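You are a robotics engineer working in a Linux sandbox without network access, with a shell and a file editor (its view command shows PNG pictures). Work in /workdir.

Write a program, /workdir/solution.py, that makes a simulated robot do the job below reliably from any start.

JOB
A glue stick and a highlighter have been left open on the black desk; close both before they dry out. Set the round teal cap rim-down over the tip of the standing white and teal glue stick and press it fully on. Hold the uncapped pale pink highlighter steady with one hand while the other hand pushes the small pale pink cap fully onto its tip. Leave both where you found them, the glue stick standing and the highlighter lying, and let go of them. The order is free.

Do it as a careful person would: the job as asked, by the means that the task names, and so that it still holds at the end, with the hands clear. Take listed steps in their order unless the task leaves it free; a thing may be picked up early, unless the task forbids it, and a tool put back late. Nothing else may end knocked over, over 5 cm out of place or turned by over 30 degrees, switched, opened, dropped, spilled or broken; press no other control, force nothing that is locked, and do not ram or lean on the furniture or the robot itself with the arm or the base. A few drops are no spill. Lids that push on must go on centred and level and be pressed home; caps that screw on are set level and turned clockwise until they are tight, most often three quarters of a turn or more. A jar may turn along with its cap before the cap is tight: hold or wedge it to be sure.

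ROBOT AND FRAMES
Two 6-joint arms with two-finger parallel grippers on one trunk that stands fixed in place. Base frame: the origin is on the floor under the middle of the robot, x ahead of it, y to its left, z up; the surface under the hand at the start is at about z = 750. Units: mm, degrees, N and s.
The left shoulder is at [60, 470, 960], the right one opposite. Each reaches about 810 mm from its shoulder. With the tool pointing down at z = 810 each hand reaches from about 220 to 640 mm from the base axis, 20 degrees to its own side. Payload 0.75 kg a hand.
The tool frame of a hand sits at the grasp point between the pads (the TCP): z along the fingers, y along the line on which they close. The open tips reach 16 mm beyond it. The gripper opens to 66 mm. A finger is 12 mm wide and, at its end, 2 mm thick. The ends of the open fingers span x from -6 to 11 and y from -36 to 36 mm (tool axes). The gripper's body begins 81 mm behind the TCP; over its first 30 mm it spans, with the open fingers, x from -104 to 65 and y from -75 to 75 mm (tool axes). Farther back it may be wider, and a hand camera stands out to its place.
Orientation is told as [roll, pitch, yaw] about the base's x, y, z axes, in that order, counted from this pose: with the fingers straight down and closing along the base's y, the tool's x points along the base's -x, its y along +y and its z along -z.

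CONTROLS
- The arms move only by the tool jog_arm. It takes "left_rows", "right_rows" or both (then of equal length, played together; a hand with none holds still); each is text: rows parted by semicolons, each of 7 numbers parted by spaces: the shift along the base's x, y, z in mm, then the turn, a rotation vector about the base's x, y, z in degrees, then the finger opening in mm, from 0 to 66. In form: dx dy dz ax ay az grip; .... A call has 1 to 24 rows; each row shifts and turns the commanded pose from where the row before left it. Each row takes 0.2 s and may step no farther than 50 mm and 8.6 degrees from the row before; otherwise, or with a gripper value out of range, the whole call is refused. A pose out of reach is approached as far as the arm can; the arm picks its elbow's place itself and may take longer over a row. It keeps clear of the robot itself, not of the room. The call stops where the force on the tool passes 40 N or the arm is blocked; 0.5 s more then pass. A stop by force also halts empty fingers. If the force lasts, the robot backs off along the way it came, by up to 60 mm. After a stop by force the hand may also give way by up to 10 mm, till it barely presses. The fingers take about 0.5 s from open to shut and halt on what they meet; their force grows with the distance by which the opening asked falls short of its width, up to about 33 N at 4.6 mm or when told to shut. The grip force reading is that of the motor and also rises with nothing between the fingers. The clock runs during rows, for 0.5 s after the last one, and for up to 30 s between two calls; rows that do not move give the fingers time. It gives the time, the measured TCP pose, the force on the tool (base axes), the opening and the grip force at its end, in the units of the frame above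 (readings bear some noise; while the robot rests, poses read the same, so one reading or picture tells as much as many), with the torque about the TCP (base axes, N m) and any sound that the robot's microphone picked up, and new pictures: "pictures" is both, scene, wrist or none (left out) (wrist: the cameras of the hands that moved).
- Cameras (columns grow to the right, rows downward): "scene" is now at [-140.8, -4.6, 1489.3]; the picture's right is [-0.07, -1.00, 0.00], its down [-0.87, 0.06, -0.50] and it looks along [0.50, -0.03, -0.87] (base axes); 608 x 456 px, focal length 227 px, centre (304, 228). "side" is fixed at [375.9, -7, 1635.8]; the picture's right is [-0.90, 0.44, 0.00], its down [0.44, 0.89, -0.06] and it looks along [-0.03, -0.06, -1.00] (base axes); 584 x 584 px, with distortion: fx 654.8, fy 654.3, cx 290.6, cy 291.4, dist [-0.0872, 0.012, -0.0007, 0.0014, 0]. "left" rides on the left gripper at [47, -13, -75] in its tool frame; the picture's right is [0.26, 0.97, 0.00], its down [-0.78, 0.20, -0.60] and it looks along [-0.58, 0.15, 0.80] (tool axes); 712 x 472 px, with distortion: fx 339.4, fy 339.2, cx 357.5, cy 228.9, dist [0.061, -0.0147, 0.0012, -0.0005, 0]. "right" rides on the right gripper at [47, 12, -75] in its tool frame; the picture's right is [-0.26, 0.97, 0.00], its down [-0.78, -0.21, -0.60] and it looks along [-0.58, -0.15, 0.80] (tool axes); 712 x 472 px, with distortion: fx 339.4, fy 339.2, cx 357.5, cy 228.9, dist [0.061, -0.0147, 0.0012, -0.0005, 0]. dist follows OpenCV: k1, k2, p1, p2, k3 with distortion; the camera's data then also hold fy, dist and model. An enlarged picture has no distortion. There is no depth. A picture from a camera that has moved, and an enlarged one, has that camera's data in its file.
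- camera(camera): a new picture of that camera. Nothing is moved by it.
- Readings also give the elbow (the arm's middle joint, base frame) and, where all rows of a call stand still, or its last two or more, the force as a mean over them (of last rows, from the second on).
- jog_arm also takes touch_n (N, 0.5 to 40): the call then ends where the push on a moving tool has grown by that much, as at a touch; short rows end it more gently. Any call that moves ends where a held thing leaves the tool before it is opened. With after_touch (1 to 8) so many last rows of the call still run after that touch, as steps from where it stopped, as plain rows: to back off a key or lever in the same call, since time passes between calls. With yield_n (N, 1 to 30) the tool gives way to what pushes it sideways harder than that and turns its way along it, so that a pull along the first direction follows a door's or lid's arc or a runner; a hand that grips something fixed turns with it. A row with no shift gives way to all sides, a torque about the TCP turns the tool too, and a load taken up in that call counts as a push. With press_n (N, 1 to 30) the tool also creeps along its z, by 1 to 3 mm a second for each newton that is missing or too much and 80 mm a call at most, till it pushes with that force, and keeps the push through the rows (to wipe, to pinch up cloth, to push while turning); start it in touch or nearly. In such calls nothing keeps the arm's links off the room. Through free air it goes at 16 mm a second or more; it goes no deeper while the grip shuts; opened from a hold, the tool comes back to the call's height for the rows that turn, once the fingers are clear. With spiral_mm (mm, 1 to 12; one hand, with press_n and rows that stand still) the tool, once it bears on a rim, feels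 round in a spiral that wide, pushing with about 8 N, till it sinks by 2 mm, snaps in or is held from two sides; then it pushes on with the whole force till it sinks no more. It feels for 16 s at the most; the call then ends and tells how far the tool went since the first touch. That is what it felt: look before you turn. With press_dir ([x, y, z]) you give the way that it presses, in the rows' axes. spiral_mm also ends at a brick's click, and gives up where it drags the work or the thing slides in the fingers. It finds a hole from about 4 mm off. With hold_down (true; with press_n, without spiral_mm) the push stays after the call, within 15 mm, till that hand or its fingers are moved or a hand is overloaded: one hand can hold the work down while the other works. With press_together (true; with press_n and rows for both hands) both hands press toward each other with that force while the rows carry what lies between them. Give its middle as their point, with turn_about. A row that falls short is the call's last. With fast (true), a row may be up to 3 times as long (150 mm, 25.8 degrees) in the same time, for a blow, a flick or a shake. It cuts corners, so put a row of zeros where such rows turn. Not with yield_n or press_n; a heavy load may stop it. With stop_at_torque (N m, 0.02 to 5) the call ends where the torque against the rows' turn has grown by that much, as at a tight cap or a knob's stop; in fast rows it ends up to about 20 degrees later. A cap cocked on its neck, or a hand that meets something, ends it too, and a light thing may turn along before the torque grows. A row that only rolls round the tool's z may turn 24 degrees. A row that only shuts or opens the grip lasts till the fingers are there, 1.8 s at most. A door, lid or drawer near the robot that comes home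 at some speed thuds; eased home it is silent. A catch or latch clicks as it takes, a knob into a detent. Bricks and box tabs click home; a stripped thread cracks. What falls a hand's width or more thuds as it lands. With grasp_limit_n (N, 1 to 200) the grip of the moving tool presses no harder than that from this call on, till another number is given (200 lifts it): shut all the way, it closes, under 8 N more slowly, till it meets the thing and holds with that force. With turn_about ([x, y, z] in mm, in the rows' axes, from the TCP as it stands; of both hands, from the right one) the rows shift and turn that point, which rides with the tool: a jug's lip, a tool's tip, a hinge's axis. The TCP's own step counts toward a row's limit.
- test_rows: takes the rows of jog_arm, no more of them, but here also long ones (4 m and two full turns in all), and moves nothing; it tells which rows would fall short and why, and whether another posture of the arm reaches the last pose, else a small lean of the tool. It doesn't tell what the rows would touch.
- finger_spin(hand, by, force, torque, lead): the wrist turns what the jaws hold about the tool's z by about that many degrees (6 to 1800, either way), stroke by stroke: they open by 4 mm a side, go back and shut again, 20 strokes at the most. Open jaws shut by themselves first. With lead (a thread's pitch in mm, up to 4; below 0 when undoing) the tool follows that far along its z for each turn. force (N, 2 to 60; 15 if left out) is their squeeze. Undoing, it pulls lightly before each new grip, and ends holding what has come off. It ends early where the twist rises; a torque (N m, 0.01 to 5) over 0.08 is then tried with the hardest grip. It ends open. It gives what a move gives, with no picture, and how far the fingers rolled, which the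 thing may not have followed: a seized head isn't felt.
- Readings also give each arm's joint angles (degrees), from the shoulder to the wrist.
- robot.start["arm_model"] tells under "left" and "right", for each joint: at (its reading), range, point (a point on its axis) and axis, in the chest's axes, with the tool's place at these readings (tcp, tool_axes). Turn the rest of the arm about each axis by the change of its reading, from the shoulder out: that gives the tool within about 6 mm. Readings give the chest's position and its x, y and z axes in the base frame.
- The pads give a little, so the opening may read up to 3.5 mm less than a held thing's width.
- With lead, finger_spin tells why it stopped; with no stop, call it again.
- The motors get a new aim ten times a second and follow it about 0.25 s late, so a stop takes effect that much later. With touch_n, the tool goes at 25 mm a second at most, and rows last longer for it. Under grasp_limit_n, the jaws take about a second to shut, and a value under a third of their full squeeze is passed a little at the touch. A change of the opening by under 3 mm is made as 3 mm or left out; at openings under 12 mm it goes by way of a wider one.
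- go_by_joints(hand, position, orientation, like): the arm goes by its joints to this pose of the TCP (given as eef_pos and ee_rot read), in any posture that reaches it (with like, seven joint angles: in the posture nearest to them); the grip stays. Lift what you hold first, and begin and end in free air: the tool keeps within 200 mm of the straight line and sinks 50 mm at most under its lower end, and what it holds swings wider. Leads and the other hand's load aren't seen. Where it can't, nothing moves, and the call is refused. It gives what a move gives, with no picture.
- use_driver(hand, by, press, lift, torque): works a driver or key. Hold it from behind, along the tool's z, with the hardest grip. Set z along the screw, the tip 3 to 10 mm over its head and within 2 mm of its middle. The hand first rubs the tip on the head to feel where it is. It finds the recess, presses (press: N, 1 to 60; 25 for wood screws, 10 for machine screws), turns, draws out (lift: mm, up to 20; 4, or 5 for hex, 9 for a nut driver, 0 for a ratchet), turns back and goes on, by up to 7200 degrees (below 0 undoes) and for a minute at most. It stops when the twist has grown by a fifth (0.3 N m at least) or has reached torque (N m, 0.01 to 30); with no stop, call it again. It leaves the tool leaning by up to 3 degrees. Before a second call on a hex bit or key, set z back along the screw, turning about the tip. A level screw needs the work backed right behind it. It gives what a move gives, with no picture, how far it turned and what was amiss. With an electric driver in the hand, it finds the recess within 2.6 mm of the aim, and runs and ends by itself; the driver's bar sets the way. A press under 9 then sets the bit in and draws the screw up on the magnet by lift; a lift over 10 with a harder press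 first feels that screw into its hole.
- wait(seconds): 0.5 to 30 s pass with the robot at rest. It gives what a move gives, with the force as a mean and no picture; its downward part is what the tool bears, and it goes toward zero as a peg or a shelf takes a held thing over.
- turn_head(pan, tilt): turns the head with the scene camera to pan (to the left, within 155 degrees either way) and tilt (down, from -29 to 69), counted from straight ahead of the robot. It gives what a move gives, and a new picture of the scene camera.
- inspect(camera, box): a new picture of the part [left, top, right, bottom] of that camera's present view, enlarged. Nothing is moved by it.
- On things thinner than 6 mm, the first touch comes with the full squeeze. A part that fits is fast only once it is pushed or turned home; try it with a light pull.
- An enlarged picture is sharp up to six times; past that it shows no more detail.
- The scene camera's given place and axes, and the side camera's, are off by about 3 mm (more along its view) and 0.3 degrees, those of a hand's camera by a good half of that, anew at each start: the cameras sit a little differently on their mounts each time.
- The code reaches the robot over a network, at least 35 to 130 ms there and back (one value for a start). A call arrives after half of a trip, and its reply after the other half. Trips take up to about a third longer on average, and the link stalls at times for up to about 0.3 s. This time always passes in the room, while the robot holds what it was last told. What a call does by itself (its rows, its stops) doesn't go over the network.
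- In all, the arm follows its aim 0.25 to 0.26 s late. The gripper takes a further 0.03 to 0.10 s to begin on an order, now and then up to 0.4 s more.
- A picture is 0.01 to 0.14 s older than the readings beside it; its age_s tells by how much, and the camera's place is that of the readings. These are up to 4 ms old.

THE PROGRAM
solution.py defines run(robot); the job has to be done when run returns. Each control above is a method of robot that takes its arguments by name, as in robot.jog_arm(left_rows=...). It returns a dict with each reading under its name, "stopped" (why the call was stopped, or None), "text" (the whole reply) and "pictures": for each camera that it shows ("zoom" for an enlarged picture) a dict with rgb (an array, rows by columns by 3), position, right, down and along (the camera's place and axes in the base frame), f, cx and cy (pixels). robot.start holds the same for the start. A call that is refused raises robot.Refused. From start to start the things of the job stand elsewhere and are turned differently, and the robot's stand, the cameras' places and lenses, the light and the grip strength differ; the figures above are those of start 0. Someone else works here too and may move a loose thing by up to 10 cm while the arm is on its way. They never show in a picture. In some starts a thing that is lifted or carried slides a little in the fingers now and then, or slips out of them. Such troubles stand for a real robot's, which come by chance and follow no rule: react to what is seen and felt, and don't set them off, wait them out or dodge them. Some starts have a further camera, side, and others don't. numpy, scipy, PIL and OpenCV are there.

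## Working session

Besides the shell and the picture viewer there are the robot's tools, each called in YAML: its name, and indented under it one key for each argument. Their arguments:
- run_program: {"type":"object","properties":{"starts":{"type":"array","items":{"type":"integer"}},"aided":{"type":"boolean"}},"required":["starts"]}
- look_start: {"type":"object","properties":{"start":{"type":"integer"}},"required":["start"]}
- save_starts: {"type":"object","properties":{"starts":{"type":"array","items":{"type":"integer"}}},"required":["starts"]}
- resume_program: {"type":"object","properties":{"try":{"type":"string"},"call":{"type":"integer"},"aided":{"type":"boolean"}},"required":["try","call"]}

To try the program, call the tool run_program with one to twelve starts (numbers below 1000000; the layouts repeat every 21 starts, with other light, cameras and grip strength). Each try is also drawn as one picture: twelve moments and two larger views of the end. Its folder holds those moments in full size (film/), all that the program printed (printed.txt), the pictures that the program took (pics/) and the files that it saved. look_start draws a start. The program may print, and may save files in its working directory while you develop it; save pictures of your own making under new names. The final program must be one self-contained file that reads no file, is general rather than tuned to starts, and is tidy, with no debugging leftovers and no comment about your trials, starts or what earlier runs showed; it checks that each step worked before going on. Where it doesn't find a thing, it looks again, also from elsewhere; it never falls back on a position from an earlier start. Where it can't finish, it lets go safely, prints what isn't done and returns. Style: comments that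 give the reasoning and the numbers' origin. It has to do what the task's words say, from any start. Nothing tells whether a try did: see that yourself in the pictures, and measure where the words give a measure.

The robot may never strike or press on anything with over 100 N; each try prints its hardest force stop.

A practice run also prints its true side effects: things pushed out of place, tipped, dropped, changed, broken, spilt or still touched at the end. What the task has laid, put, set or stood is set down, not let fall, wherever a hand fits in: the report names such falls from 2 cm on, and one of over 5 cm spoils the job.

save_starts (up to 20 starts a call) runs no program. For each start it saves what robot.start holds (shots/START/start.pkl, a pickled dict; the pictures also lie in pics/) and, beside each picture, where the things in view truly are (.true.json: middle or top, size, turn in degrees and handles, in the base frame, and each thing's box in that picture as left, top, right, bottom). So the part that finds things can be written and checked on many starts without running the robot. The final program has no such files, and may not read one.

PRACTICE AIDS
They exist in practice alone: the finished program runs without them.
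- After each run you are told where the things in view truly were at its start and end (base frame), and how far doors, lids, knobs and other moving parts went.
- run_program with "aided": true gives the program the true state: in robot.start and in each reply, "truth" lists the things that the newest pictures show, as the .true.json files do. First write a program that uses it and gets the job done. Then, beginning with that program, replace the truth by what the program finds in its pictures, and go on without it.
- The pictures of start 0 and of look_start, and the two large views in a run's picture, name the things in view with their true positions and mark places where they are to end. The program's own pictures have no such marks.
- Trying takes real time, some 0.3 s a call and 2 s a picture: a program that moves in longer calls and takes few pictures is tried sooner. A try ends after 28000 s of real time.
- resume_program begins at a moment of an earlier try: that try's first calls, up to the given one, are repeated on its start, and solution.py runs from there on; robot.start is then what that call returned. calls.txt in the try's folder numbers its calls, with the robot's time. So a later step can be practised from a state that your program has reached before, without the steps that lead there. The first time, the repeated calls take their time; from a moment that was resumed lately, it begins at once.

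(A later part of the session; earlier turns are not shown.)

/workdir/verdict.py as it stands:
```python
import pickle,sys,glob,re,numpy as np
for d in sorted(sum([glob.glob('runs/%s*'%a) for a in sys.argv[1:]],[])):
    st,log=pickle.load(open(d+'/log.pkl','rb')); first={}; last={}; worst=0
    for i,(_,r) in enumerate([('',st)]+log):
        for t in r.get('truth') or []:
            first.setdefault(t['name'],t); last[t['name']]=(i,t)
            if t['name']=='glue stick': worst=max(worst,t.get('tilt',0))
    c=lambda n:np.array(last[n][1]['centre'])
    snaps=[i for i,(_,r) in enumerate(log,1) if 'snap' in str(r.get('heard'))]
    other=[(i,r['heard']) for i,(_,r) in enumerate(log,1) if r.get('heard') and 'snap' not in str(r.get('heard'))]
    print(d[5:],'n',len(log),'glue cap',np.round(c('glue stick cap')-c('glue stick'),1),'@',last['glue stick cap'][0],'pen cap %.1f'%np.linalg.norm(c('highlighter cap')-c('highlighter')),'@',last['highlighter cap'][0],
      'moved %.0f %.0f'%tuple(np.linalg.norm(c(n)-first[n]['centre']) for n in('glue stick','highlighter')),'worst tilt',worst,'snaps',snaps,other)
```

run_program:
  starts: [63,64,65,66,67,68,69,70,71,72,73,78]
  aided: true

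```text
start 63: the program ran to its end; ended at 230 s after 229 calls; force stops 0; side effects: none; picture: runs/036_start63/film.png
truly, at the start (base frame, mm): glue stick middle [494.0, -74.0, 791.0], turned 92.0 degrees; highlighter middle [364.0, -116.0, 756.0], turned -45.0 degrees; highlighter cap middle [417.0, -106.0, 768.0], turned -135.0 degrees; glue stick cap middle [523.0, 42.0, 767.0], turned -135.0 degrees; bead bracelet middle [556.0, -236.0, 755.0], turned -135.0 degrees; review notepad middle [478.0, -340.0, 752.0], turned -134.0 degrees; flower ruler middle [548.0, -302.0, 751.0], turned -134.0 degrees; reading sticker middle [610.0, -194.0, 750.0], turned -135.0 degrees; chilli sticker sheet middle [402.0, -430.0, 750.0], its own corners [[381.0, -324.0, 750.0], [295.0, -413.0, 751.0], [424.0, -537.0, 750.0], [510.0, -448.0, 750.0]], 100% lying open; bouquet sticker middle [608.0, -277.0, 750.0], turned -135.0 degrees; library card sticker middle [648.0, -239.0, 750.0], turned -135.0 degrees; blossom note pack middle [662.0, -140.0, 751.0], turned -135.0 degrees; dark rose sticker middle [576.0, -384.0, 750.0], turned -135.0 degrees; cushion sticker middle [547.0, -422.0, 750.0], turned -135.0 degrees; tube cap middle [387.0, -492.0, 764.0], turned 42.0 degrees; eye patch sachet middle [307.0, -498.0, 754.0], turned -130.0 degrees
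truly, at the end (base frame, mm): glue stick middle [495.0, -73.0, 791.0], turned 87.0 degrees; highlighter middle [365.0, -116.0, 756.0], turned -45.0 degrees; chilli sticker sheet middle [402.0, -430.0, 750.0], its own corners [[381.0, -324.0, 750.0], [295.0, -413.0, 751.0], [424.0, -537.0, 750.0], [510.0, -448.0, 750.0]], 100% lying open; review notepad middle [478.0, -340.0, 752.0], turned -134.0 degrees; tube cap middle [387.0, -492.0, 764.0], turned 42.0 degrees; eye patch sachet middle [307.0, -498.0, 754.0], turned -130.0 degrees; hand cream tube middle [424.0, -534.0, 760.0], turned 42.0 degrees; flower ruler middle [548.0, -302.0, 751.0], turned -134.0 degrees; glue stick cap middle [495.0, -73.0, 830.0], turned -170.0 degrees; face mask sachet middle [251.0, -568.0, 751.0], turned -133.0 degrees; bead bracelet middle [556.0, -236.0, 755.0], turned -135.0 degrees; cushion sticker middle [547.0, -422.0, 750.0], turned -135.0 degrees; highlighter cap middle [415.0, -66.0, 756.0], turned 134.0 degrees; dark rose sticker middle [576.0, -384.0, 750.0], turned -135.0 degrees; lip mask sachet middle [394.0, -584.0, 752.0], turned -134.0 degrees; bouquet sticker middle [608.0, -277.0, 750.0], turned -135.0 degrees
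truly, parts that move: tweezer arm turns from 0 (shut) to 3 (open) degrees: -0 at the start, -0 to -0 on the way, -0 at the end; ink pad lid turns from 0 (shut) to 180 (open) degrees: 180 at the start, 180 to 180 on the way, 180 at the end
real 476s cpu 53s

start 64: the program ran to its end; ended at 212 s after 223 calls; force stops 0; side effects: none; picture: runs/036_start64/film.png
truly, at the start (base frame, mm): glue stick middle [454.0, -28.0, 791.0], turned 95.0 degrees; highlighter middle [329.0, -81.0, 756.0], turned -45.0 degrees; highlighter cap middle [382.0, -71.0, 768.0], turned -135.0 degrees; review notepad middle [443.0, -305.0, 752.0], turned -134.0 degrees; bead bracelet middle [520.0, -200.0, 755.0], turned -135.0 degrees; flower ruler middle [513.0, -266.0, 751.0], turned -134.0 degrees; chilli sticker sheet middle [367.0, -395.0, 750.0], its own corners [[345.0, -289.0, 750.0], [260.0, -377.0, 751.0], [389.0, -501.0, 750.0], [474.0, -413.0, 750.0]], 100% lying open; bouquet sticker middle [573.0, -241.0, 750.0], turned -135.0 degrees; reading sticker middle [574.0, -158.0, 750.0], turned -135.0 degrees; dark rose sticker middle [540.0, -349.0, 750.0], turned -135.0 degrees; cushion sticker middle [511.0, -387.0, 750.0], turned -135.0 degrees; tube cap middle [351.0, -457.0, 764.0], turned 42.0 degrees; library card sticker middle [613.0, -203.0, 750.0], turned -135.0 degrees; glue stick cap middle [488.0, 78.0, 767.0], turned -135.0 degrees; eye patch sachet middle [272.0, -463.0, 754.0], turned -130.0 degrees; blossom note pack middle [626.0, -104.0, 751.0], turned -135.0 degrees
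truly, at the end (base frame, mm): glue stick middle [452.0, -29.0, 791.0], turned 87.0 degrees; highlighter middle [328.0, -82.0, 756.0], turned -45.0 degrees; chilli sticker sheet middle [367.0, -395.0, 750.0], its own corners [[345.0, -289.0, 750.0], [260.0, -377.0, 751.0], [389.0, -501.0, 750.0], [474.0, -413.0, 750.0]], 100% lying open; tube cap middle [351.0, -457.0, 764.0], turned 42.0 degrees; review notepad middle [443.0, -305.0, 752.0], turned -134.0 degrees; eye patch sachet middle [272.0, -463.0, 754.0], turned -130.0 degrees; hand cream tube middle [388.0, -499.0, 760.0], turned 42.0 degrees; cushion sticker middle [511.0, -387.0, 750.0], turned -135.0 degrees; flower ruler middle [513.0, -266.0, 751.0], turned -134.0 degrees; face mask sachet middle [216.0, -533.0, 751.0], turned -133.0 degrees; lip mask sachet middle [359.0, -549.0, 752.0], turned -134.0 degrees; dark rose sticker middle [540.0, -349.0, 750.0], turned -135.0 degrees; bead bracelet middle [520.0, -200.0, 755.0], turned -135.0 degrees; index tab pack middle [487.0, -520.0, 751.0], turned -136.0 degrees; tweezer arm middle [538.0, -443.0, 754.0], turned to -0.0 degrees (shut 0.0, open 3.0); tweezers middle [540.0, -449.0, 751.0], turned -42.0 degrees
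truly, parts that move: tweezer arm turns from 0 (shut) to 3 (open) degrees: -0 at the start, -0 to -0 on the way, -0 at the end; ink pad lid turns from 0 (shut) to 180 (open) degrees: 180 at the start, 180 to 180 on the way, 180 at the end
real 454s cpu 58s

start 65: the program ran to its end; ended at 237 s after 259 calls; force stops 0; side effects: none; picture: runs/036_start65/film.png
truly, at the start (base frame, mm): glue stick middle [570.0, -66.0, 791.0], turned -123.0 degrees; highlighter middle [364.0, -116.0, 756.0], turned -45.0 degrees; glue stick cap middle [523.0, 43.0, 767.0], turned -135.0 degrees; highlighter cap middle [417.0, -106.0, 768.0], turned -135.0 degrees; review notepad middle [479.0, -340.0, 752.0], turned -134.0 degrees; bead bracelet middle [556.0, -236.0, 755.0], turned -135.0 degrees; chilli sticker sheet middle [402.0, -430.0, 750.0], its own corners [[381.0, -324.0, 750.0], [295.0, -413.0, 751.0], [424.0, -537.0, 750.0], [510.0, -448.0, 750.0]], 100% lying open; flower ruler middle [548.0, -302.0, 751.0], turned -134.0 degrees; tube cap middle [387.0, -492.0, 764.0], turned 42.0 degrees; eye patch sachet middle [307.0, -498.0, 754.0], turned -130.0 degrees; bouquet sticker middle [608.0, -277.0, 750.0], turned -135.0 degrees; reading sticker middle [610.0, -193.0, 750.0], turned -135.0 degrees; dark rose sticker middle [576.0, -384.0, 750.0], turned -135.0 degrees; cushion sticker middle [547.0, -422.0, 750.0], turned -135.0 degrees; hand cream tube middle [424.0, -534.0, 760.0], turned 42.0 degrees; library card sticker middle [648.0, -238.0, 750.0], turned -135.0 degrees
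truly, at the end (base frame, mm): glue stick middle [571.0, -65.0, 791.0], turned -123.0 degrees; highlighter middle [365.0, -114.0, 756.0], turned -45.0 degrees; chilli sticker sheet middle [402.0, -430.0, 750.0], its own corners [[381.0, -324.0, 750.0], [295.0, -413.0, 751.0], [424.0, -537.0, 750.0], [510.0, -448.0, 750.0]], 100% lying open; tube cap middle [387.0, -492.0, 764.0], turned 42.0 degrees; eye patch sachet middle [307.0, -498.0, 754.0], turned -130.0 degrees; review notepad middle [479.0, -340.0, 752.0], turned -134.0 degrees; hand cream tube middle [424.0, -534.0, 760.0], turned 42.0 degrees; flower ruler middle [548.0, -302.0, 751.0], turned -134.0 degrees; face mask sachet middle [251.0, -568.0, 751.0], turned -133.0 degrees; cushion sticker middle [547.0, -422.0, 750.0], turned -135.0 degrees; bead bracelet middle [556.0, -236.0, 755.0], turned -135.0 degrees; lip mask sachet middle [394.0, -584.0, 752.0], turned -134.0 degrees; dark rose sticker middle [576.0, -384.0, 750.0], turned -135.0 degrees; highlighter cap middle [416.0, -64.0, 756.0], turned 134.0 degrees; index tab pack middle [522.0, -556.0, 751.0], turned -136.0 degrees; bouquet sticker middle [608.0, -277.0, 750.0], turned -135.0 degrees
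truly, parts that move: tweezer arm turns from 0 (shut) to 3 (open) degrees: -0 at the start, -0 to -0 on the way, -0 at the end; ink pad lid turns from 0 (shut) to 180 (open) degrees: 180 at the start, 180 to 180 on the way, 180 at the end
real 511s cpu 64s

start 66: the program ran to its end; ended at 334 s after 354 calls; force stops 0; side effects: none; picture: runs/036_start66/film.png
truly, at the start (base frame, mm): glue stick middle [465.0, -106.0, 791.0], turned 4.0 degrees; highlighter middle [329.0, -152.0, 756.0], turned -45.0 degrees; highlighter cap middle [382.0, -141.0, 768.0], turned -135.0 degrees; bead bracelet middle [520.0, -271.0, 755.0], turned -135.0 degrees; glue stick cap middle [488.0, 7.0, 767.0], turned -135.0 degrees; review notepad middle [443.0, -376.0, 752.0], turned -134.0 degrees; flower ruler middle [513.0, -337.0, 751.0], turned -134.0 degrees; reading sticker middle [574.0, -229.0, 750.0], turned -135.0 degrees; bouquet sticker middle [573.0, -312.0, 750.0], turned -135.0 degrees; chilli sticker sheet middle [367.0, -466.0, 750.0], its own corners [[345.0, -359.0, 750.0], [260.0, -448.0, 751.0], [389.0, -572.0, 750.0], [474.0, -483.0, 750.0]], 100% lying open; library card sticker middle [612.0, -274.0, 750.0], turned -135.0 degrees; blossom note pack middle [626.0, -175.0, 751.0], turned -135.0 degrees; dark rose sticker middle [540.0, -419.0, 750.0], turned -135.0 degrees; cushion sticker middle [511.0, -457.0, 750.0], turned -135.0 degrees; tube cap middle [351.0, -528.0, 764.0], turned 42.0 degrees; coffee sticker middle [669.0, -217.0, 751.0], turned -135.0 degrees
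truly, at the end (base frame, mm): glue stick middle [467.0, -105.0, 791.0], turned 4.0 degrees; highlighter middle [328.0, -151.0, 756.0], turned -45.0 degrees; review notepad middle [443.0, -376.0, 752.0], turned -134.0 degrees; chilli sticker sheet middle [367.0, -466.0, 750.0], its own corners [[345.0, -359.0, 750.0], [260.0, -448.0, 751.0], [389.0, -572.0, 750.0], [474.0, -483.0, 750.0]], 100% lying open; tube cap middle [351.0, -528.0, 764.0], turned 42.0 degrees; eye patch sachet middle [272.0, -534.0, 754.0], turned -130.0 degrees; glue stick cap middle [467.0, -105.0, 830.0], turned -134.0 degrees; flower ruler middle [513.0, -337.0, 751.0], turned -134.0 degrees; bead bracelet middle [520.0, -271.0, 755.0], turned -135.0 degrees; highlighter cap middle [379.0, -100.0, 756.0], turned 135.0 degrees; hand cream tube middle [388.0, -570.0, 760.0], turned 42.0 degrees; cushion sticker middle [511.0, -457.0, 750.0], turned -135.0 degrees; dark rose sticker middle [540.0, -419.0, 750.0], turned -135.0 degrees; bouquet sticker middle [573.0, -312.0, 750.0], turned -135.0 degrees; face mask sachet middle [216.0, -604.0, 751.0], turned -133.0 degrees; reading sticker middle [574.0, -229.0, 750.0], turned -135.0 degrees
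truly, parts that move: ink pad lid turns from 0 (shut) to 180 (open) degrees: 180 at the start, 180 to 180 on the way, 180 at the end
#125 Beginning anew: the highlighter slipped out of the right hand.
#199 Beginning anew: the highlighter slipped out of the right hand.
real 645s cpu 90s

start 67: the program ran to its end; ended at 304 s after 299 calls; force stops 0; side effects: none; picture: runs/036_start67/film.png
truly, at the start (base frame, mm): glue stick middle [418.0, 16.0, 791.0], turned 37.0 degrees; highlighter middle [364.0, -116.0, 756.0], turned -45.0 degrees; highlighter cap middle [417.0, -106.0, 768.0], turned -135.0 degrees; glue stick cap middle [523.0, 42.0, 767.0], turned -135.0 degrees; bead bracelet middle [556.0, -236.0, 755.0], turned -135.0 degrees; review notepad middle [478.0, -340.0, 752.0], turned -134.0 degrees; flower ruler middle [548.0, -302.0, 751.0], turned -134.0 degrees; reading sticker middle [610.0, -194.0, 750.0], turned -135.0 degrees; bouquet sticker middle [608.0, -277.0, 750.0], turned -135.0 degrees; chilli sticker sheet middle [402.0, -430.0, 750.0], its own corners [[381.0, -324.0, 750.0], [295.0, -413.0, 751.0], [424.0, -537.0, 750.0], [510.0, -448.0, 750.0]], 100% lying open; dark rose sticker middle [576.0, -384.0, 750.0], turned -135.0 degrees; library card sticker middle [648.0, -239.0, 750.0], turned -135.0 degrees; cushion sticker middle [547.0, -422.0, 750.0], turned -135.0 degrees; blossom note pack middle [662.0, -140.0, 751.0], turned -135.0 degrees; tube cap middle [387.0, -492.0, 764.0], turned 42.0 degrees; book coaster middle [640.0, -382.0, 752.0], turned -135.0 degrees
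truly, at the end (base frame, mm): glue stick middle [418.0, 15.0, 791.0], turned 40.0 degrees; highlighter middle [365.0, -115.0, 756.0], turned -45.0 degrees; chilli sticker sheet middle [402.0, -430.0, 750.0], its own corners [[381.0, -324.0, 750.0], [295.0, -413.0, 751.0], [424.0, -537.0, 750.0], [510.0, -448.0, 750.0]], 100% lying open; eye patch sachet middle [307.0, -498.0, 754.0], turned -130.0 degrees; tube cap middle [387.0, -492.0, 764.0], turned 42.0 degrees; review notepad middle [478.0, -340.0, 752.0], turned -134.0 degrees; hand cream tube middle [424.0, -534.0, 760.0], turned 42.0 degrees; face mask sachet middle [251.0, -568.0, 751.0], turned -133.0 degrees; flower ruler middle [548.0, -302.0, 751.0], turned -134.0 degrees; cushion sticker middle [547.0, -422.0, 750.0], turned -135.0 degrees; bead bracelet middle [556.0, -236.0, 755.0], turned -135.0 degrees; lip mask sachet middle [394.0, -584.0, 752.0], turned -134.0 degrees; dark rose sticker middle [576.0, -384.0, 750.0], turned -135.0 degrees; glue stick cap middle [418.0, 15.0, 830.0], turned -98.0 degrees; highlighter cap middle [416.0, -65.0, 756.0], turned -45.0 degrees; index tab pack middle [522.0, -556.0, 751.0], turned -136.0 degrees
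truly, parts that move: tweezer arm turns from 0 (shut) to 3 (open) degrees: -0 at the start, -0 to -0 on the way, -0 at the end
real 597s cpu 90s

start 68: the program ran to its end; ended at 175 s after 185 calls; force stops 0; side effects: none; picture: runs/036_start68/film.png
truly, at the start (base frame, mm): glue stick middle [469.0, 9.0, 791.0], turned 88.0 degrees; highlighter middle [329.0, -81.0, 756.0], turned -45.0 degrees; highlighter cap middle [382.0, -71.0, 768.0], turned -135.0 degrees; review notepad middle [443.0, -305.0, 752.0], turned -134.0 degrees; bead bracelet middle [520.0, -200.0, 755.0], turned -135.0 degrees; flower ruler middle [513.0, -266.0, 751.0], turned -134.0 degrees; reading sticker middle [574.0, -158.0, 750.0], turned -135.0 degrees; bouquet sticker middle [573.0, -242.0, 750.0], turned -135.0 degrees; chilli sticker sheet middle [367.0, -395.0, 750.0], its own corners [[345.0, -289.0, 750.0], [260.0, -377.0, 751.0], [389.0, -502.0, 750.0], [474.0, -413.0, 750.0]], 100% lying open; dark rose sticker middle [540.0, -349.0, 750.0], turned -135.0 degrees; library card sticker middle [612.0, -203.0, 750.0], turned -135.0 degrees; cushion sticker middle [511.0, -387.0, 750.0], turned -135.0 degrees; glue stick cap middle [488.0, 78.0, 767.0], turned -135.0 degrees; blossom note pack middle [626.0, -105.0, 751.0], turned -135.0 degrees; tube cap middle [351.0, -457.0, 764.0], turned 42.0 degrees; book coaster middle [604.0, -347.0, 752.0], turned -135.0 degrees
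truly, at the end (base frame, mm): glue stick middle [469.0, 9.0, 791.0], turned 88.0 degrees; highlighter middle [329.0, -80.0, 756.0], turned -45.0 degrees; chilli sticker sheet middle [367.0, -395.0, 750.0], its own corners [[345.0, -289.0, 750.0], [260.0, -377.0, 751.0], [389.0, -502.0, 750.0], [474.0, -413.0, 750.0]], 100% lying open; tube cap middle [351.0, -457.0, 764.0], turned 42.0 degrees; eye patch sachet middle [272.0, -463.0, 754.0], turned -130.0 degrees; review notepad middle [443.0, -305.0, 752.0], turned -134.0 degrees; hand cream tube middle [388.0, -499.0, 760.0], turned 42.0 degrees; flower ruler middle [513.0, -266.0, 751.0], turned -134.0 degrees; cushion sticker middle [511.0, -387.0, 750.0], turned -135.0 degrees; face mask sachet middle [216.0, -533.0, 751.0], turned -133.0 degrees; lip mask sachet middle [359.0, -549.0, 752.0], turned -134.0 degrees; dark rose sticker middle [540.0, -349.0, 750.0], turned -135.0 degrees; bead bracelet middle [520.0, -200.0, 755.0], turned -135.0 degrees; index tab pack middle [487.0, -520.0, 751.0], turned -136.0 degrees; tweezer arm middle [538.0, -443.0, 754.0], turned to -0.0 degrees (shut 0.0, open 3.0); tweezers middle [539.0, -449.0, 751.0], turned -42.0 degrees
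truly, parts that move: ink pad lid turns from 0 (shut) to 180 (open) degrees: 180 at the start, 180 to 180 on the way, 180 at the end; tweezer arm turns from 0 (shut) to 3 (open) degrees: -0 at the start, -0 to -0 on the way, -0 at the end
real 378s cpu 48s

start 69: the program ran to its end; ended at 273 s after 253 calls; force stops 0; side effects: none; picture: runs/036_start69/film.png
truly, at the start (base frame, mm): glue stick middle [324.0, -20.0, 791.0], turned -61.0 degrees; highlighter middle [294.0, -116.0, 756.0], turned -45.0 degrees; glue stick cap middle [453.0, 42.0, 767.0], turned -135.0 degrees; highlighter cap middle [346.0, -106.0, 768.0], turned -135.0 degrees; blossom note pack middle [591.0, -140.0, 751.0], turned -135.0 degrees; torn sticker middle [649.0, -51.0, 750.0], turned -123.0 degrees; reading sticker middle [539.0, -194.0, 750.0], turned -135.0 degrees; bead bracelet middle [485.0, -236.0, 755.0], turned -135.0 degrees; review notepad middle [408.0, -340.0, 752.0], turned -134.0 degrees; flower ruler middle [477.0, -302.0, 751.0], turned -134.0 degrees; box lid middle [764.0, 7.0, 847.0], turned -135.0 degrees
truly, at the end (base frame, mm): glue stick middle [323.0, -19.0, 791.0], turned -61.0 degrees; highlighter middle [296.0, -115.0, 756.0], turned -45.0 degrees; review notepad middle [408.0, -340.0, 752.0], turned -134.0 degrees; chilli sticker sheet middle [332.0, -430.0, 750.0], its own corners [[310.0, -324.0, 750.0], [224.0, -413.0, 751.0], [353.0, -537.0, 750.0], [439.0, -448.0, 750.0]], 100% lying open; tube cap middle [316.0, -492.0, 764.0], turned 42.0 degrees; eye patch sachet middle [237.0, -498.0, 754.0], turned -130.0 degrees; flower ruler middle [477.0, -302.0, 751.0], turned -134.0 degrees; hand cream tube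 middle [353.0, -534.0, 760.0], turned 42.0 degrees; cushion sticker middle [476.0, -422.0, 750.0], turned -135.0 degrees; bead bracelet middle [485.0, -236.0, 755.0], turned -135.0 degrees; dark rose sticker middle [505.0, -384.0, 750.0], turned -135.0 degrees; bouquet sticker middle [537.0, -277.0, 750.0], turned -135.0 degrees; glue stick cap middle [323.0, -19.0, 830.0], turned -151.0 degrees; tweezer arm middle [503.0, -479.0, 754.0], turned to -0.0 degrees (shut 0.0, open 3.0); tweezers middle [504.0, -484.0, 751.0], turned -42.0 degrees; lip mask sachet middle [323.0, -584.0, 752.0], turned -134.0 degrees
truly, parts that move: tweezer arm turns from 0 (shut) to 3 (open) degrees: -0 at the start, -0 to -0 on the way, -0 at the end; ink pad lid turns from 0 (shut) to 180 (open) degrees: 180 at the start, 180 to 180 on the way, 180 at the end
real 574s cpu 86s

start 70: the program ran to its end; ended at 693 s after 781 calls; force stops 10, the hardest at 55 N; side effects: none; picture: runs/036_start70/film.png
truly, at the start (base frame, mm): glue stick middle [396.0, -3.0, 791.0], turned -84.0 degrees; highlighter middle [258.0, -81.0, 756.0], turned -45.0 degrees; bead bracelet middle [450.0, -200.0, 755.0], turned -135.0 degrees; glue stick cap middle [417.0, 78.0, 767.0], turned -135.0 degrees; highlighter cap middle [311.0, -71.0, 768.0], turned -135.0 degrees; flower ruler middle [442.0, -266.0, 751.0], turned -134.0 degrees; review notepad middle [372.0, -305.0, 752.0], turned -134.0 degrees; reading sticker middle [504.0, -158.0, 750.0], turned -135.0 degrees; bouquet sticker middle [502.0, -242.0, 750.0], turned -135.0 degrees; library card sticker middle [542.0, -203.0, 750.0], turned -135.0 degrees; dark rose sticker middle [470.0, -349.0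, 750.0], turned -135.0 degrees; blossom note pack middle [556.0, -105.0, 751.0], turned -135.0 degrees; cushion sticker middle [441.0, -387.0, 750.0], turned -135.0 degrees; book coaster middle [533.0, -347.0, 752.0], turned -135.0 degrees; chilli sticker sheet middle [296.0, -395.0, 750.0], its own corners [[275.0, -289.0, 750.0], [189.0, -377.0, 751.0], [318.0, -502.0, 750.0], [404.0, -413.0, 750.0]], 100% lying open; potion sticker middle [596.0, -221.0, 750.0], turned -135.0 degrees
truly, at the end (base frame, mm): glue stick middle [397.0, -3.0, 791.0], turned -87.0 degrees; highlighter middle [260.0, -78.0, 756.0], turned -45.0 degrees; chilli sticker sheet middle [296.0, -395.0, 750.0], its own corners [[275.0, -289.0, 750.0], [189.0, -377.0, 751.0], [318.0, -502.0, 750.0], [404.0, -413.0, 750.0]], 100% lying open; review notepad middle [372.0, -305.0, 752.0], turned -134.0 degrees; tube cap middle [281.0, -457.0, 764.0], turned 42.0 degrees; hand cream tube middle [317.0, -499.0, 760.0], turned 42.0 degrees; cushion sticker middle [441.0, -387.0, 750.0], turned -135.0 degrees; flower ruler middle [442.0, -266.0, 751.0], turned -134.0 degrees; eye patch sachet middle [201.0, -463.0, 754.0], turned -130.0 degrees; dark rose sticker middle [470.0, -349.0, 750.0], turned -135.0 degrees; bead bracelet middle [450.0, -200.0, 755.0], turned -135.0 degrees; tweezer arm middle [468.0, -443.0, 754.0], turned to -0.0 degrees (shut 0.0, open 3.0); tweezers middle [469.0, -449.0, 751.0], turned -42.0 degrees; rose bookmark middle [459.0, -469.0, 751.0], its own corners [[415.0, -401.0, 751.0], [387.0, -431.0, 750.0], [503.0, -537.0, 750.0], [530.0, -506.0, 750.0]], 100% lying open; index tab pack middle [416.0, -520.0, 751.0], turned -136.0 degrees; lip mask sachet middle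 [288.0, -549.0, 752.0], turned -134.0 degrees
truly, parts that move: tweezer arm turns from 0 (shut) to 3 (open) degrees: -0 at the start, -0 to -0 on the way, -0 at the end
#180 Beginning anew: the left arm was stopped: its aim was out of reach.
#305 Beginning anew: the left arm was stopped: stopped in row 1 (left hand): the force on the tool passed its limit at 55 N (the readings are from after the stop); the commanded pose is now the measured one.
#343 Beginning anew: the left arm was stopped: stopped in row 2 (left hand): the force on the tool passed its limit at 40 N (the readings are from after the stop); the commanded pose is now the measured one.
#533 Beginning anew: the left arm was stopped: stopped in row 2 (left hand): the force on the tool passed its limit at 40 N (the readings are from after the stop); the commanded pose is now the measured one.
#570 Beginning anew: the left arm was stopped: stopped in row 1 (left hand): the force on the tool passed its limit at 50 N (the readings are from after the stop); the commanded pose is now the measured one.
#602 Beginning anew: the left arm was stopped: stopped in row 2 (left hand): the force on the tool passed its limit at 40 N (the readings are from after the stop); the commanded pose is now the measured one.
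#633 Beginning anew: the left arm was stopped: stopped in row 1 (left hand): the force on the tool passed its limit at 40 N (the readings are from after the stop); the commanded pose is now the measured one.
#671 Beginning anew: the left arm was stopped: stopped in row 1 (left hand): the force on the tool passed its limit at 49 N (the readings are from after the stop); the commanded pose is now the measured one.
#708 Beginning anew: the left arm was stopped: stopped in row 1 (left hand): the force on the tool passed its limit at 40 N (the readings are from after the stop); the commanded pose is now the measured one.
#737 Beginning anew: the left arm was stopped: stopped in row 1 (left hand): the force on the tool passed its limit at 40 N (the readings are from after the stop); the commanded pose is now the measured one.
#768 Beginning anew: the left arm was stopped: stopped in row 1 (left hand): the force on the tool passed its limit at 40 N (the readings are from after the stop); the commanded pose is now the measured one.
#781 Not done: the glue stick is not closed.
real 1182s cpu 253s

start 71: the program ran to its end; ended at 263 s after 238 calls; force stops 0; side effects: none; picture: runs/036_start71/film.png
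truly, at the start (base frame, mm): glue stick middle [436.0, -18.0, 791.0], turned 130.0 degrees; highlighter middle [364.0, -116.0, 756.0], turned -45.0 degrees; highlighter cap middle [417.0, -106.0, 768.0], turned -135.0 degrees; bead bracelet middle [556.0, -236.0, 755.0], turned -135.0 degrees; review notepad middle [479.0, -340.0, 752.0], turned -134.0 degrees; flower ruler middle [548.0, -302.0, 751.0], turned -134.0 degrees; reading sticker middle [610.0, -193.0, 750.0], turned -135.0 degrees; glue stick cap middle [523.0, 43.0, 767.0], turned -135.0 degrees; bouquet sticker middle [608.0, -277.0, 750.0], turned -135.0 degrees; chilli sticker sheet middle [402.0, -430.0, 750.0], its own corners [[381.0, -324.0, 750.0], [295.0, -413.0, 751.0], [424.0, -537.0, 750.0], [510.0, -448.0, 750.0]], 100% lying open; blossom note pack middle [662.0, -140.0, 751.0], turned -135.0 degrees; library card sticker middle [648.0, -238.0, 750.0], turned -135.0 degrees; dark rose sticker middle [576.0, -384.0, 750.0], turned -135.0 degrees; cushion sticker middle [547.0, -422.0, 750.0], turned -135.0 degrees; tube cap middle [387.0, -492.0, 764.0], turned 42.0 degrees; coffee sticker middle [705.0, -181.0, 751.0], turned -135.0 degrees
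truly, at the end (base frame, mm): glue stick middle [436.0, -18.0, 791.0], turned 131.0 degrees; highlighter middle [366.0, -115.0, 756.0], turned -45.0 degrees; chilli sticker sheet middle [402.0, -430.0, 750.0], its own corners [[381.0, -324.0, 750.0], [295.0, -413.0, 751.0], [424.0, -537.0, 750.0], [510.0, -448.0, 750.0]], 100% lying open; tube cap middle [387.0, -492.0, 764.0], turned 42.0 degrees; eye patch sachet middle [307.0, -498.0, 754.0], turned -130.0 degrees; review notepad middle [479.0, -340.0, 752.0], turned -134.0 degrees; hand cream tube middle [424.0, -534.0, 760.0], turned 42.0 degrees; face mask sachet middle [251.0, -568.0, 751.0], turned -133.0 degrees; flower ruler middle [548.0, -302.0, 751.0], turned -134.0 degrees; cushion sticker middle [547.0, -422.0, 750.0], turned -135.0 degrees; bead bracelet middle [556.0, -236.0, 755.0], turned -135.0 degrees; lip mask sachet middle [394.0, -584.0, 752.0], turned -134.0 degrees; dark rose sticker middle [576.0, -384.0, 750.0], turned -135.0 degrees; glue stick cap middle [436.0, -18.0, 830.0], turned -156.0 degrees; highlighter cap middle [416.0, -64.0, 756.0], turned -50.0 degrees; index tab pack middle [522.0, -556.0, 751.0], turned -136.0 degrees
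truly, parts that move: tweezer arm turns from 0 (shut) to 3 (open) degrees: -0 at the start, -0 to -0 on the way, -0 at the end; ink pad lid turns from 0 (shut) to 180 (open) degrees: 180 at the start, 180 to 180 on the way, 180 at the end
real 544s cpu 83s

start 72: the program ran to its end; ended at 215 s after 237 calls; force stops 0; side effects: none; picture: runs/036_start72/film.png
truly, at the start (base frame, mm): glue stick middle [531.0, -23.0, 791.0], turned -115.0 degrees; highlighter middle [329.0, -81.0, 756.0], turned -45.0 degrees; highlighter cap middle [382.0, -71.0, 768.0], turned -135.0 degrees; glue stick cap middle [488.0, 78.0, 767.0], turned -135.0 degrees; review notepad middle [443.0, -305.0, 752.0], turned -134.0 degrees; bead bracelet middle [520.0, -200.0, 755.0], turned -135.0 degrees; flower ruler middle [513.0, -266.0, 751.0], turned -134.0 degrees; chilli sticker sheet middle [367.0, -395.0, 750.0], its own corners [[345.0, -289.0, 750.0], [260.0, -377.0, 751.0], [389.0, -502.0, 750.0], [474.0, -413.0, 750.0]], 100% lying open
truly, at the end (base frame, mm): glue stick middle [531.0, -23.0, 791.0], turned -117.0 degrees; highlighter middle [329.0, -81.0, 756.0], turned -45.0 degrees; chilli sticker sheet middle [367.0, -395.0, 750.0], its own corners [[345.0, -289.0, 750.0], [260.0, -377.0, 751.0], [389.0, -502.0, 750.0], [474.0, -413.0, 750.0]], 100% lying open; tube cap middle [351.0, -457.0, 764.0], turned 42.0 degrees; review notepad middle [443.0, -305.0, 752.0], turned -134.0 degrees; eye patch sachet middle [272.0, -463.0, 754.0], turned -130.0 degrees; hand cream tube middle [388.0, -499.0, 760.0], turned 42.0 degrees; cushion sticker middle [511.0, -387.0, 750.0], turned -135.0 degrees; flower ruler middle [513.0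, -266.0, 751.0], turned -134.0 degrees; face mask sachet middle [216.0, -533.0, 751.0], turned -133.0 degrees; lip mask sachet middle [359.0, -549.0, 752.0], turned -134.0 degrees; dark rose sticker middle [540.0, -349.0, 750.0], turned -135.0 degrees; bead bracelet middle [520.0, -200.0, 755.0], turned -135.0 degrees; index tab pack middle [487.0, -520.0, 751.0], turned -136.0 degrees; tweezer arm middle [538.0, -443.0, 754.0], turned to -0.0 degrees (shut 0.0, open 3.0); tweezers middle [539.0, -449.0, 751.0], turned -42.0 degrees
truly, parts that move: tweezer arm turns from 0 (shut) to 3 (open) degrees: -0 at the start, -0 to -0 on the way, -0 at the end; ink pad lid turns from 0 (shut) to 180 (open) degrees: 180 at the start, 180 to 180 on the way, 180 at the end
real 449s cpu 53s

start 73: the program ran to its end; ended at 228 s after 260 calls; force stops 0; side effects: none; picture: runs/036_start73/film.png
truly, at the start (base frame, mm): glue stick middle [393.0, 37.0, 791.0], turned -98.0 degrees; highlighter middle [364.0, -116.0, 756.0], turned -45.0 degrees; highlighter cap middle [417.0, -106.0, 768.0], turned -135.0 degrees; glue stick cap middle [523.0, 42.0, 767.0], turned -135.0 degrees; bead bracelet middle [556.0, -236.0, 755.0], turned -135.0 degrees; review notepad middle [478.0, -340.0, 752.0], turned -134.0 degrees; flower ruler middle [548.0, -302.0, 751.0], turned -134.0 degrees; reading sticker middle [610.0, -194.0, 750.0], turned -135.0 degrees; chilli sticker sheet middle [402.0, -430.0, 750.0], its own corners [[381.0, -324.0, 750.0], [295.0, -413.0, 751.0], [424.0, -537.0, 750.0], [510.0, -448.0, 750.0]], 100% lying open; bouquet sticker middle [608.0, -277.0, 750.0], turned -135.0 degrees; blossom note pack middle [662.0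, -140.0, 751.0], turned -135.0 degrees; library card sticker middle [648.0, -239.0, 750.0], turned -135.0 degrees
truly, at the end (base frame, mm): glue stick middle [391.0, 37.0, 791.0], turned -99.0 degrees; highlighter middle [365.0, -115.0, 756.0], turned -45.0 degrees; chilli sticker sheet middle [402.0, -430.0, 750.0], its own corners [[381.0, -324.0, 750.0], [295.0, -413.0, 751.0], [424.0, -537.0, 750.0], [510.0, -448.0, 750.0]], 100% lying open; tube cap middle [387.0, -492.0, 764.0], turned 42.0 degrees; eye patch sachet middle [307.0, -498.0, 754.0], turned -130.0 degrees; review notepad middle [478.0, -340.0, 752.0], turned -134.0 degrees; hand cream tube middle [424.0, -534.0, 760.0], turned 42.0 degrees; glue stick cap middle [391.0, 37.0, 830.0], turned -148.0 degrees; face mask sachet middle [251.0, -568.0, 751.0], turned -133.0 degrees; flower ruler middle [548.0, -302.0, 751.0], turned -134.0 degrees; cushion sticker middle [547.0, -422.0, 750.0], turned -135.0 degrees; bead bracelet middle [556.0, -236.0, 755.0], turned -135.0 degrees; lip mask sachet middle [394.0, -584.0, 752.0], turned -134.0 degrees; dark rose sticker middle [576.0, -384.0, 750.0], turned -135.0 degrees; highlighter cap middle [415.0, -65.0, 756.0], turned 128.0 degrees; index tab pack middle [522.0, -556.0, 751.0], turned -136.0 degrees
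truly, parts that move: tweezer arm turns from 0 (shut) to 3 (open) degrees: -0 at the start, -0 to -0 on the way, -0 at the end; ink pad lid turns from 0 (shut) to 180 (open) degrees: 180 at the start, 180 to 180 on the way, 180 at the end
real 488s cpu 57s

start 78: the program ran to its end; ended at 284 s after 273 calls; force stops 0; side effects: none; picture: runs/036_start78/film.png
truly, at the start (base frame, mm): glue stick middle [449.0, 107.0, 791.0], turned -169.0 degrees; highlighter middle [329.0, -81.0, 756.0], turned -45.0 degrees; highlighter cap middle [382.0, -71.0, 768.0], turned -135.0 degrees; bead bracelet middle [520.0, -200.0, 755.0], turned -135.0 degrees; glue stick cap middle [488.0, 78.0, 767.0], turned -135.0 degrees; review notepad middle [443.0, -305.0, 752.0], turned -134.0 degrees; flower ruler middle [513.0, -266.0, 751.0], turned -134.0 degrees; reading sticker middle [574.0, -158.0, 750.0], turned -135.0 degrees; bouquet sticker middle [573.0, -241.0, 750.0], turned -135.0 degrees; blossom note pack middle [626.0, -104.0, 751.0], turned -135.0 degrees; chilli sticker sheet middle [367.0, -395.0, 750.0], its own corners [[345.0, -289.0, 750.0], [260.0, -377.0, 751.0], [389.0, -501.0, 750.0], [474.0, -413.0, 750.0]], 100% lying open; library card sticker middle [613.0, -203.0, 750.0], turned -135.0 degrees; dark rose sticker middle [540.0, -349.0, 750.0], turned -135.0 degrees; cushion sticker middle [511.0, -387.0, 750.0], turned -135.0 degrees; coffee sticker middle [669.0, -146.0, 751.0], turned -135.0 degrees; tube cap middle [351.0, -457.0, 764.0], turned 42.0 degrees
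truly, at the end (base frame, mm): glue stick middle [450.0, 109.0, 791.0], turned -171.0 degrees; highlighter middle [330.0, -80.0, 756.0], turned -45.0 degrees; chilli sticker sheet middle [367.0, -395.0, 750.0], its own corners [[345.0, -289.0, 750.0], [260.0, -377.0, 751.0], [389.0, -501.0, 750.0], [474.0, -413.0, 750.0]], 100% lying open; tube cap middle [351.0, -457.0, 764.0], turned 42.0 degrees; eye patch sachet middle [272.0, -463.0, 754.0], turned -130.0 degrees; review notepad middle [443.0, -305.0, 752.0], turned -134.0 degrees; hand cream tube middle [388.0, -499.0, 760.0], turned 42.0 degrees; glue stick cap middle [450.0, 109.0, 830.0], turned -142.0 degrees; face mask sachet middle [216.0, -533.0, 751.0], turned -133.0 degrees; cushion sticker middle [511.0, -387.0, 750.0], turned -135.0 degrees; flower ruler middle [513.0, -266.0, 751.0], turned -134.0 degrees; lip mask sachet middle [359.0, -549.0, 752.0], turned -134.0 degrees; dark rose sticker middle [540.0, -349.0, 750.0], turned -135.0 degrees; bead bracelet middle [520.0, -200.0, 755.0], turned -135.0 degrees; index tab pack middle [487.0, -520.0, 751.0], turned -136.0 degrees; tweezer arm middle [538.0, -443.0, 754.0], turned to -0.0 degrees (shut 0.0, open 3.0)
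truly, parts that move: tweezer arm turns from 0 (shut) to 3 (open) degrees: -0 at the start, -0 to -0 on the way, -0 at the end; ink pad lid turns from 0 (shut) to 180 (open) degrees: 180 at the start, 180 to 180 on the way, 180 at the end
real 681s cpu 145s
```

```bash
cd /workdir; python3 verdict.py 036; grep -c COCKED runs/036*/dev.txt | tr '\n' ' '; echo; grep "^#[0-9]* >\|PRINT" runs/036_start70/dev.txt | grep -v "travel\|watch" | cut -c1-60 | tr '\n' ' ' | cut -c1-3500
```

```text
036_start63 n 229 glue cap [ 0.  0. 39.] @ 229 pen cap 70.7 @ 229 moved 1 1 worst tilt 2 snaps [98, 199] []
036_start64 n 223 glue cap [ 0.  0. 39.] @ 218 pen cap 70.7 @ 218 moved 2 1 worst tilt 4 snaps [66, 192] []
036_start65 n 259 glue cap [ 0.  0. 39.] @ 254 pen cap 71.4 @ 259 moved 1 2 worst tilt 4 snaps [120, 226] []
036_start66 n 354 glue cap [ 0.  0. 39.] @ 354 pen cap 72.1 @ 354 moved 2 1 worst tilt 0 snaps [69, 325] []
036_start67 n 299 glue cap [ 0.  0. 39.] @ 299 pen cap 71.4 @ 299 moved 1 1 worst tilt 5 snaps [108, 267] []
036_start68 n 185 glue cap [ 0.  0. 39.] @ 180 pen cap 72.1 @ 180 moved 0 1 worst tilt 2 snaps [63, 155] []
036_start69 n 253 glue cap [ 0.  0. 39.] @ 253 pen cap 70.7 @ 253 moved 1 2 worst tilt 0 snaps [64, 221] []
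036_start70 n 781 glue cap [109. 142. -29.] @ 770 pen cap 72.1 @ 770 moved 1 4 worst tilt 6 snaps [475] []
036_start71 n 238 glue cap [ 0.  0. 39.] @ 238 pen cap 71.4 @ 238 moved 0 2 worst tilt 0 snaps [57, 207] []
036_start72 n 237 glue cap [ 0.  0. 39.] @ 232 pen cap 71.4 @ 232 moved 0 0 worst tilt 2 snaps [95, 207] []
036_start73 n 260 glue cap [ 0.  0. 39.] @ 260 pen cap 70.7 @ 260 moved 2 1 worst tilt 4 snaps [118, 229] []
036_start78 n 273 glue cap [ 0.  0. 39.] @ 273 pen cap 71.4 @ 268 moved 2 1 worst tilt 3 snaps [143, 244] []
runs/036_start63/dev.txt:0 runs/036_start64/dev.txt:0 runs/036_start65/dev.txt:2 runs/036_start66/dev.txt:0 runs/036_start67/dev.txt:0 runs/036_start68/dev.txt:0 runs/036_start69/dev.txt:0 runs/036_start70/dev.txt:4 runs/036_start71/dev.txt:0 runs/036_start72/dev.txt:0 runs/036_start73/dev.txt:2 runs/036_start78/dev.txt:0 
#4 > survey #11 > close_glue #11 > pick left teal cap #30 > cap_on left glue stick #30 > bring left #180 PRINT Beginning anew: the left arm was stopped: its aim #180 > recover #180 > survey #182 > put_back left #182 > bring left #188 > lower left #199 > let_go left #204 > survey #215 > close_glue #215 > move left teal cap #215 > pick left teal cap #242 > bring left #253 > lower left #260 > let_go left #267 > survey #279 > close_glue #279 > pick left teal cap #305 PRINT Beginning anew: the left arm was stopped: stopped #305 > recover #309 > survey #321 > close_glue #321 > pick left teal cap #343 PRINT Beginning anew: the left arm was stopped: stopped #343 > recover #346 > survey #358 > close_highlighter #358 > pick left pink cap #386 > stand_by left #389 > pick right highlighter #408 > bring right #417 > lower right #426 > cap_on left highlighter #426 > bring left #471 > press #476 > let_go left #481 > put_back right #481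 > bring right #489 > lower right #497 > let_go right #502 > survey #512 > close_glue #512 > pick left teal cap #533 PRINT Beginning anew: the left arm was stopped: stopped #533 > recover #536 > survey #546 > close_glue #546 > pick left teal cap #570 PRINT Beginning anew: the left arm was stopped: stopped #570 > recover #574 > survey #584 > close_glue #584 > pick left teal cap #602 PRINT Beginning anew: the left arm was stopped: stopped #602 > recover #605 > survey #615 > close_glue #615 > pick left teal cap #633 PRINT Beginning anew: the left arm was stopped: stopped #633 > recover #636 > survey #646 > close_glue #646 > pick left teal cap #671 PRINT Beginning anew: the left arm was stopped: stopped #671 > recover #675 > survey #685 > close_glue #685 > pick left teal cap #708 PRINT Beginning anew: the left arm was stopped: stopped #708 > recover #711 > survey #721 > close_glue #721 > pick left teal cap #737 PRINT Beginning anew: the left arm was stopped: stopped #737 > recover #740 > survey #750 > close_glue #750 > pick left teal cap #768 PRINT Beginning anew: the left arm was stopped: stopped #768 > recover #771 > survey #781 PRINT Not done: the glue stick is not closed. 
```

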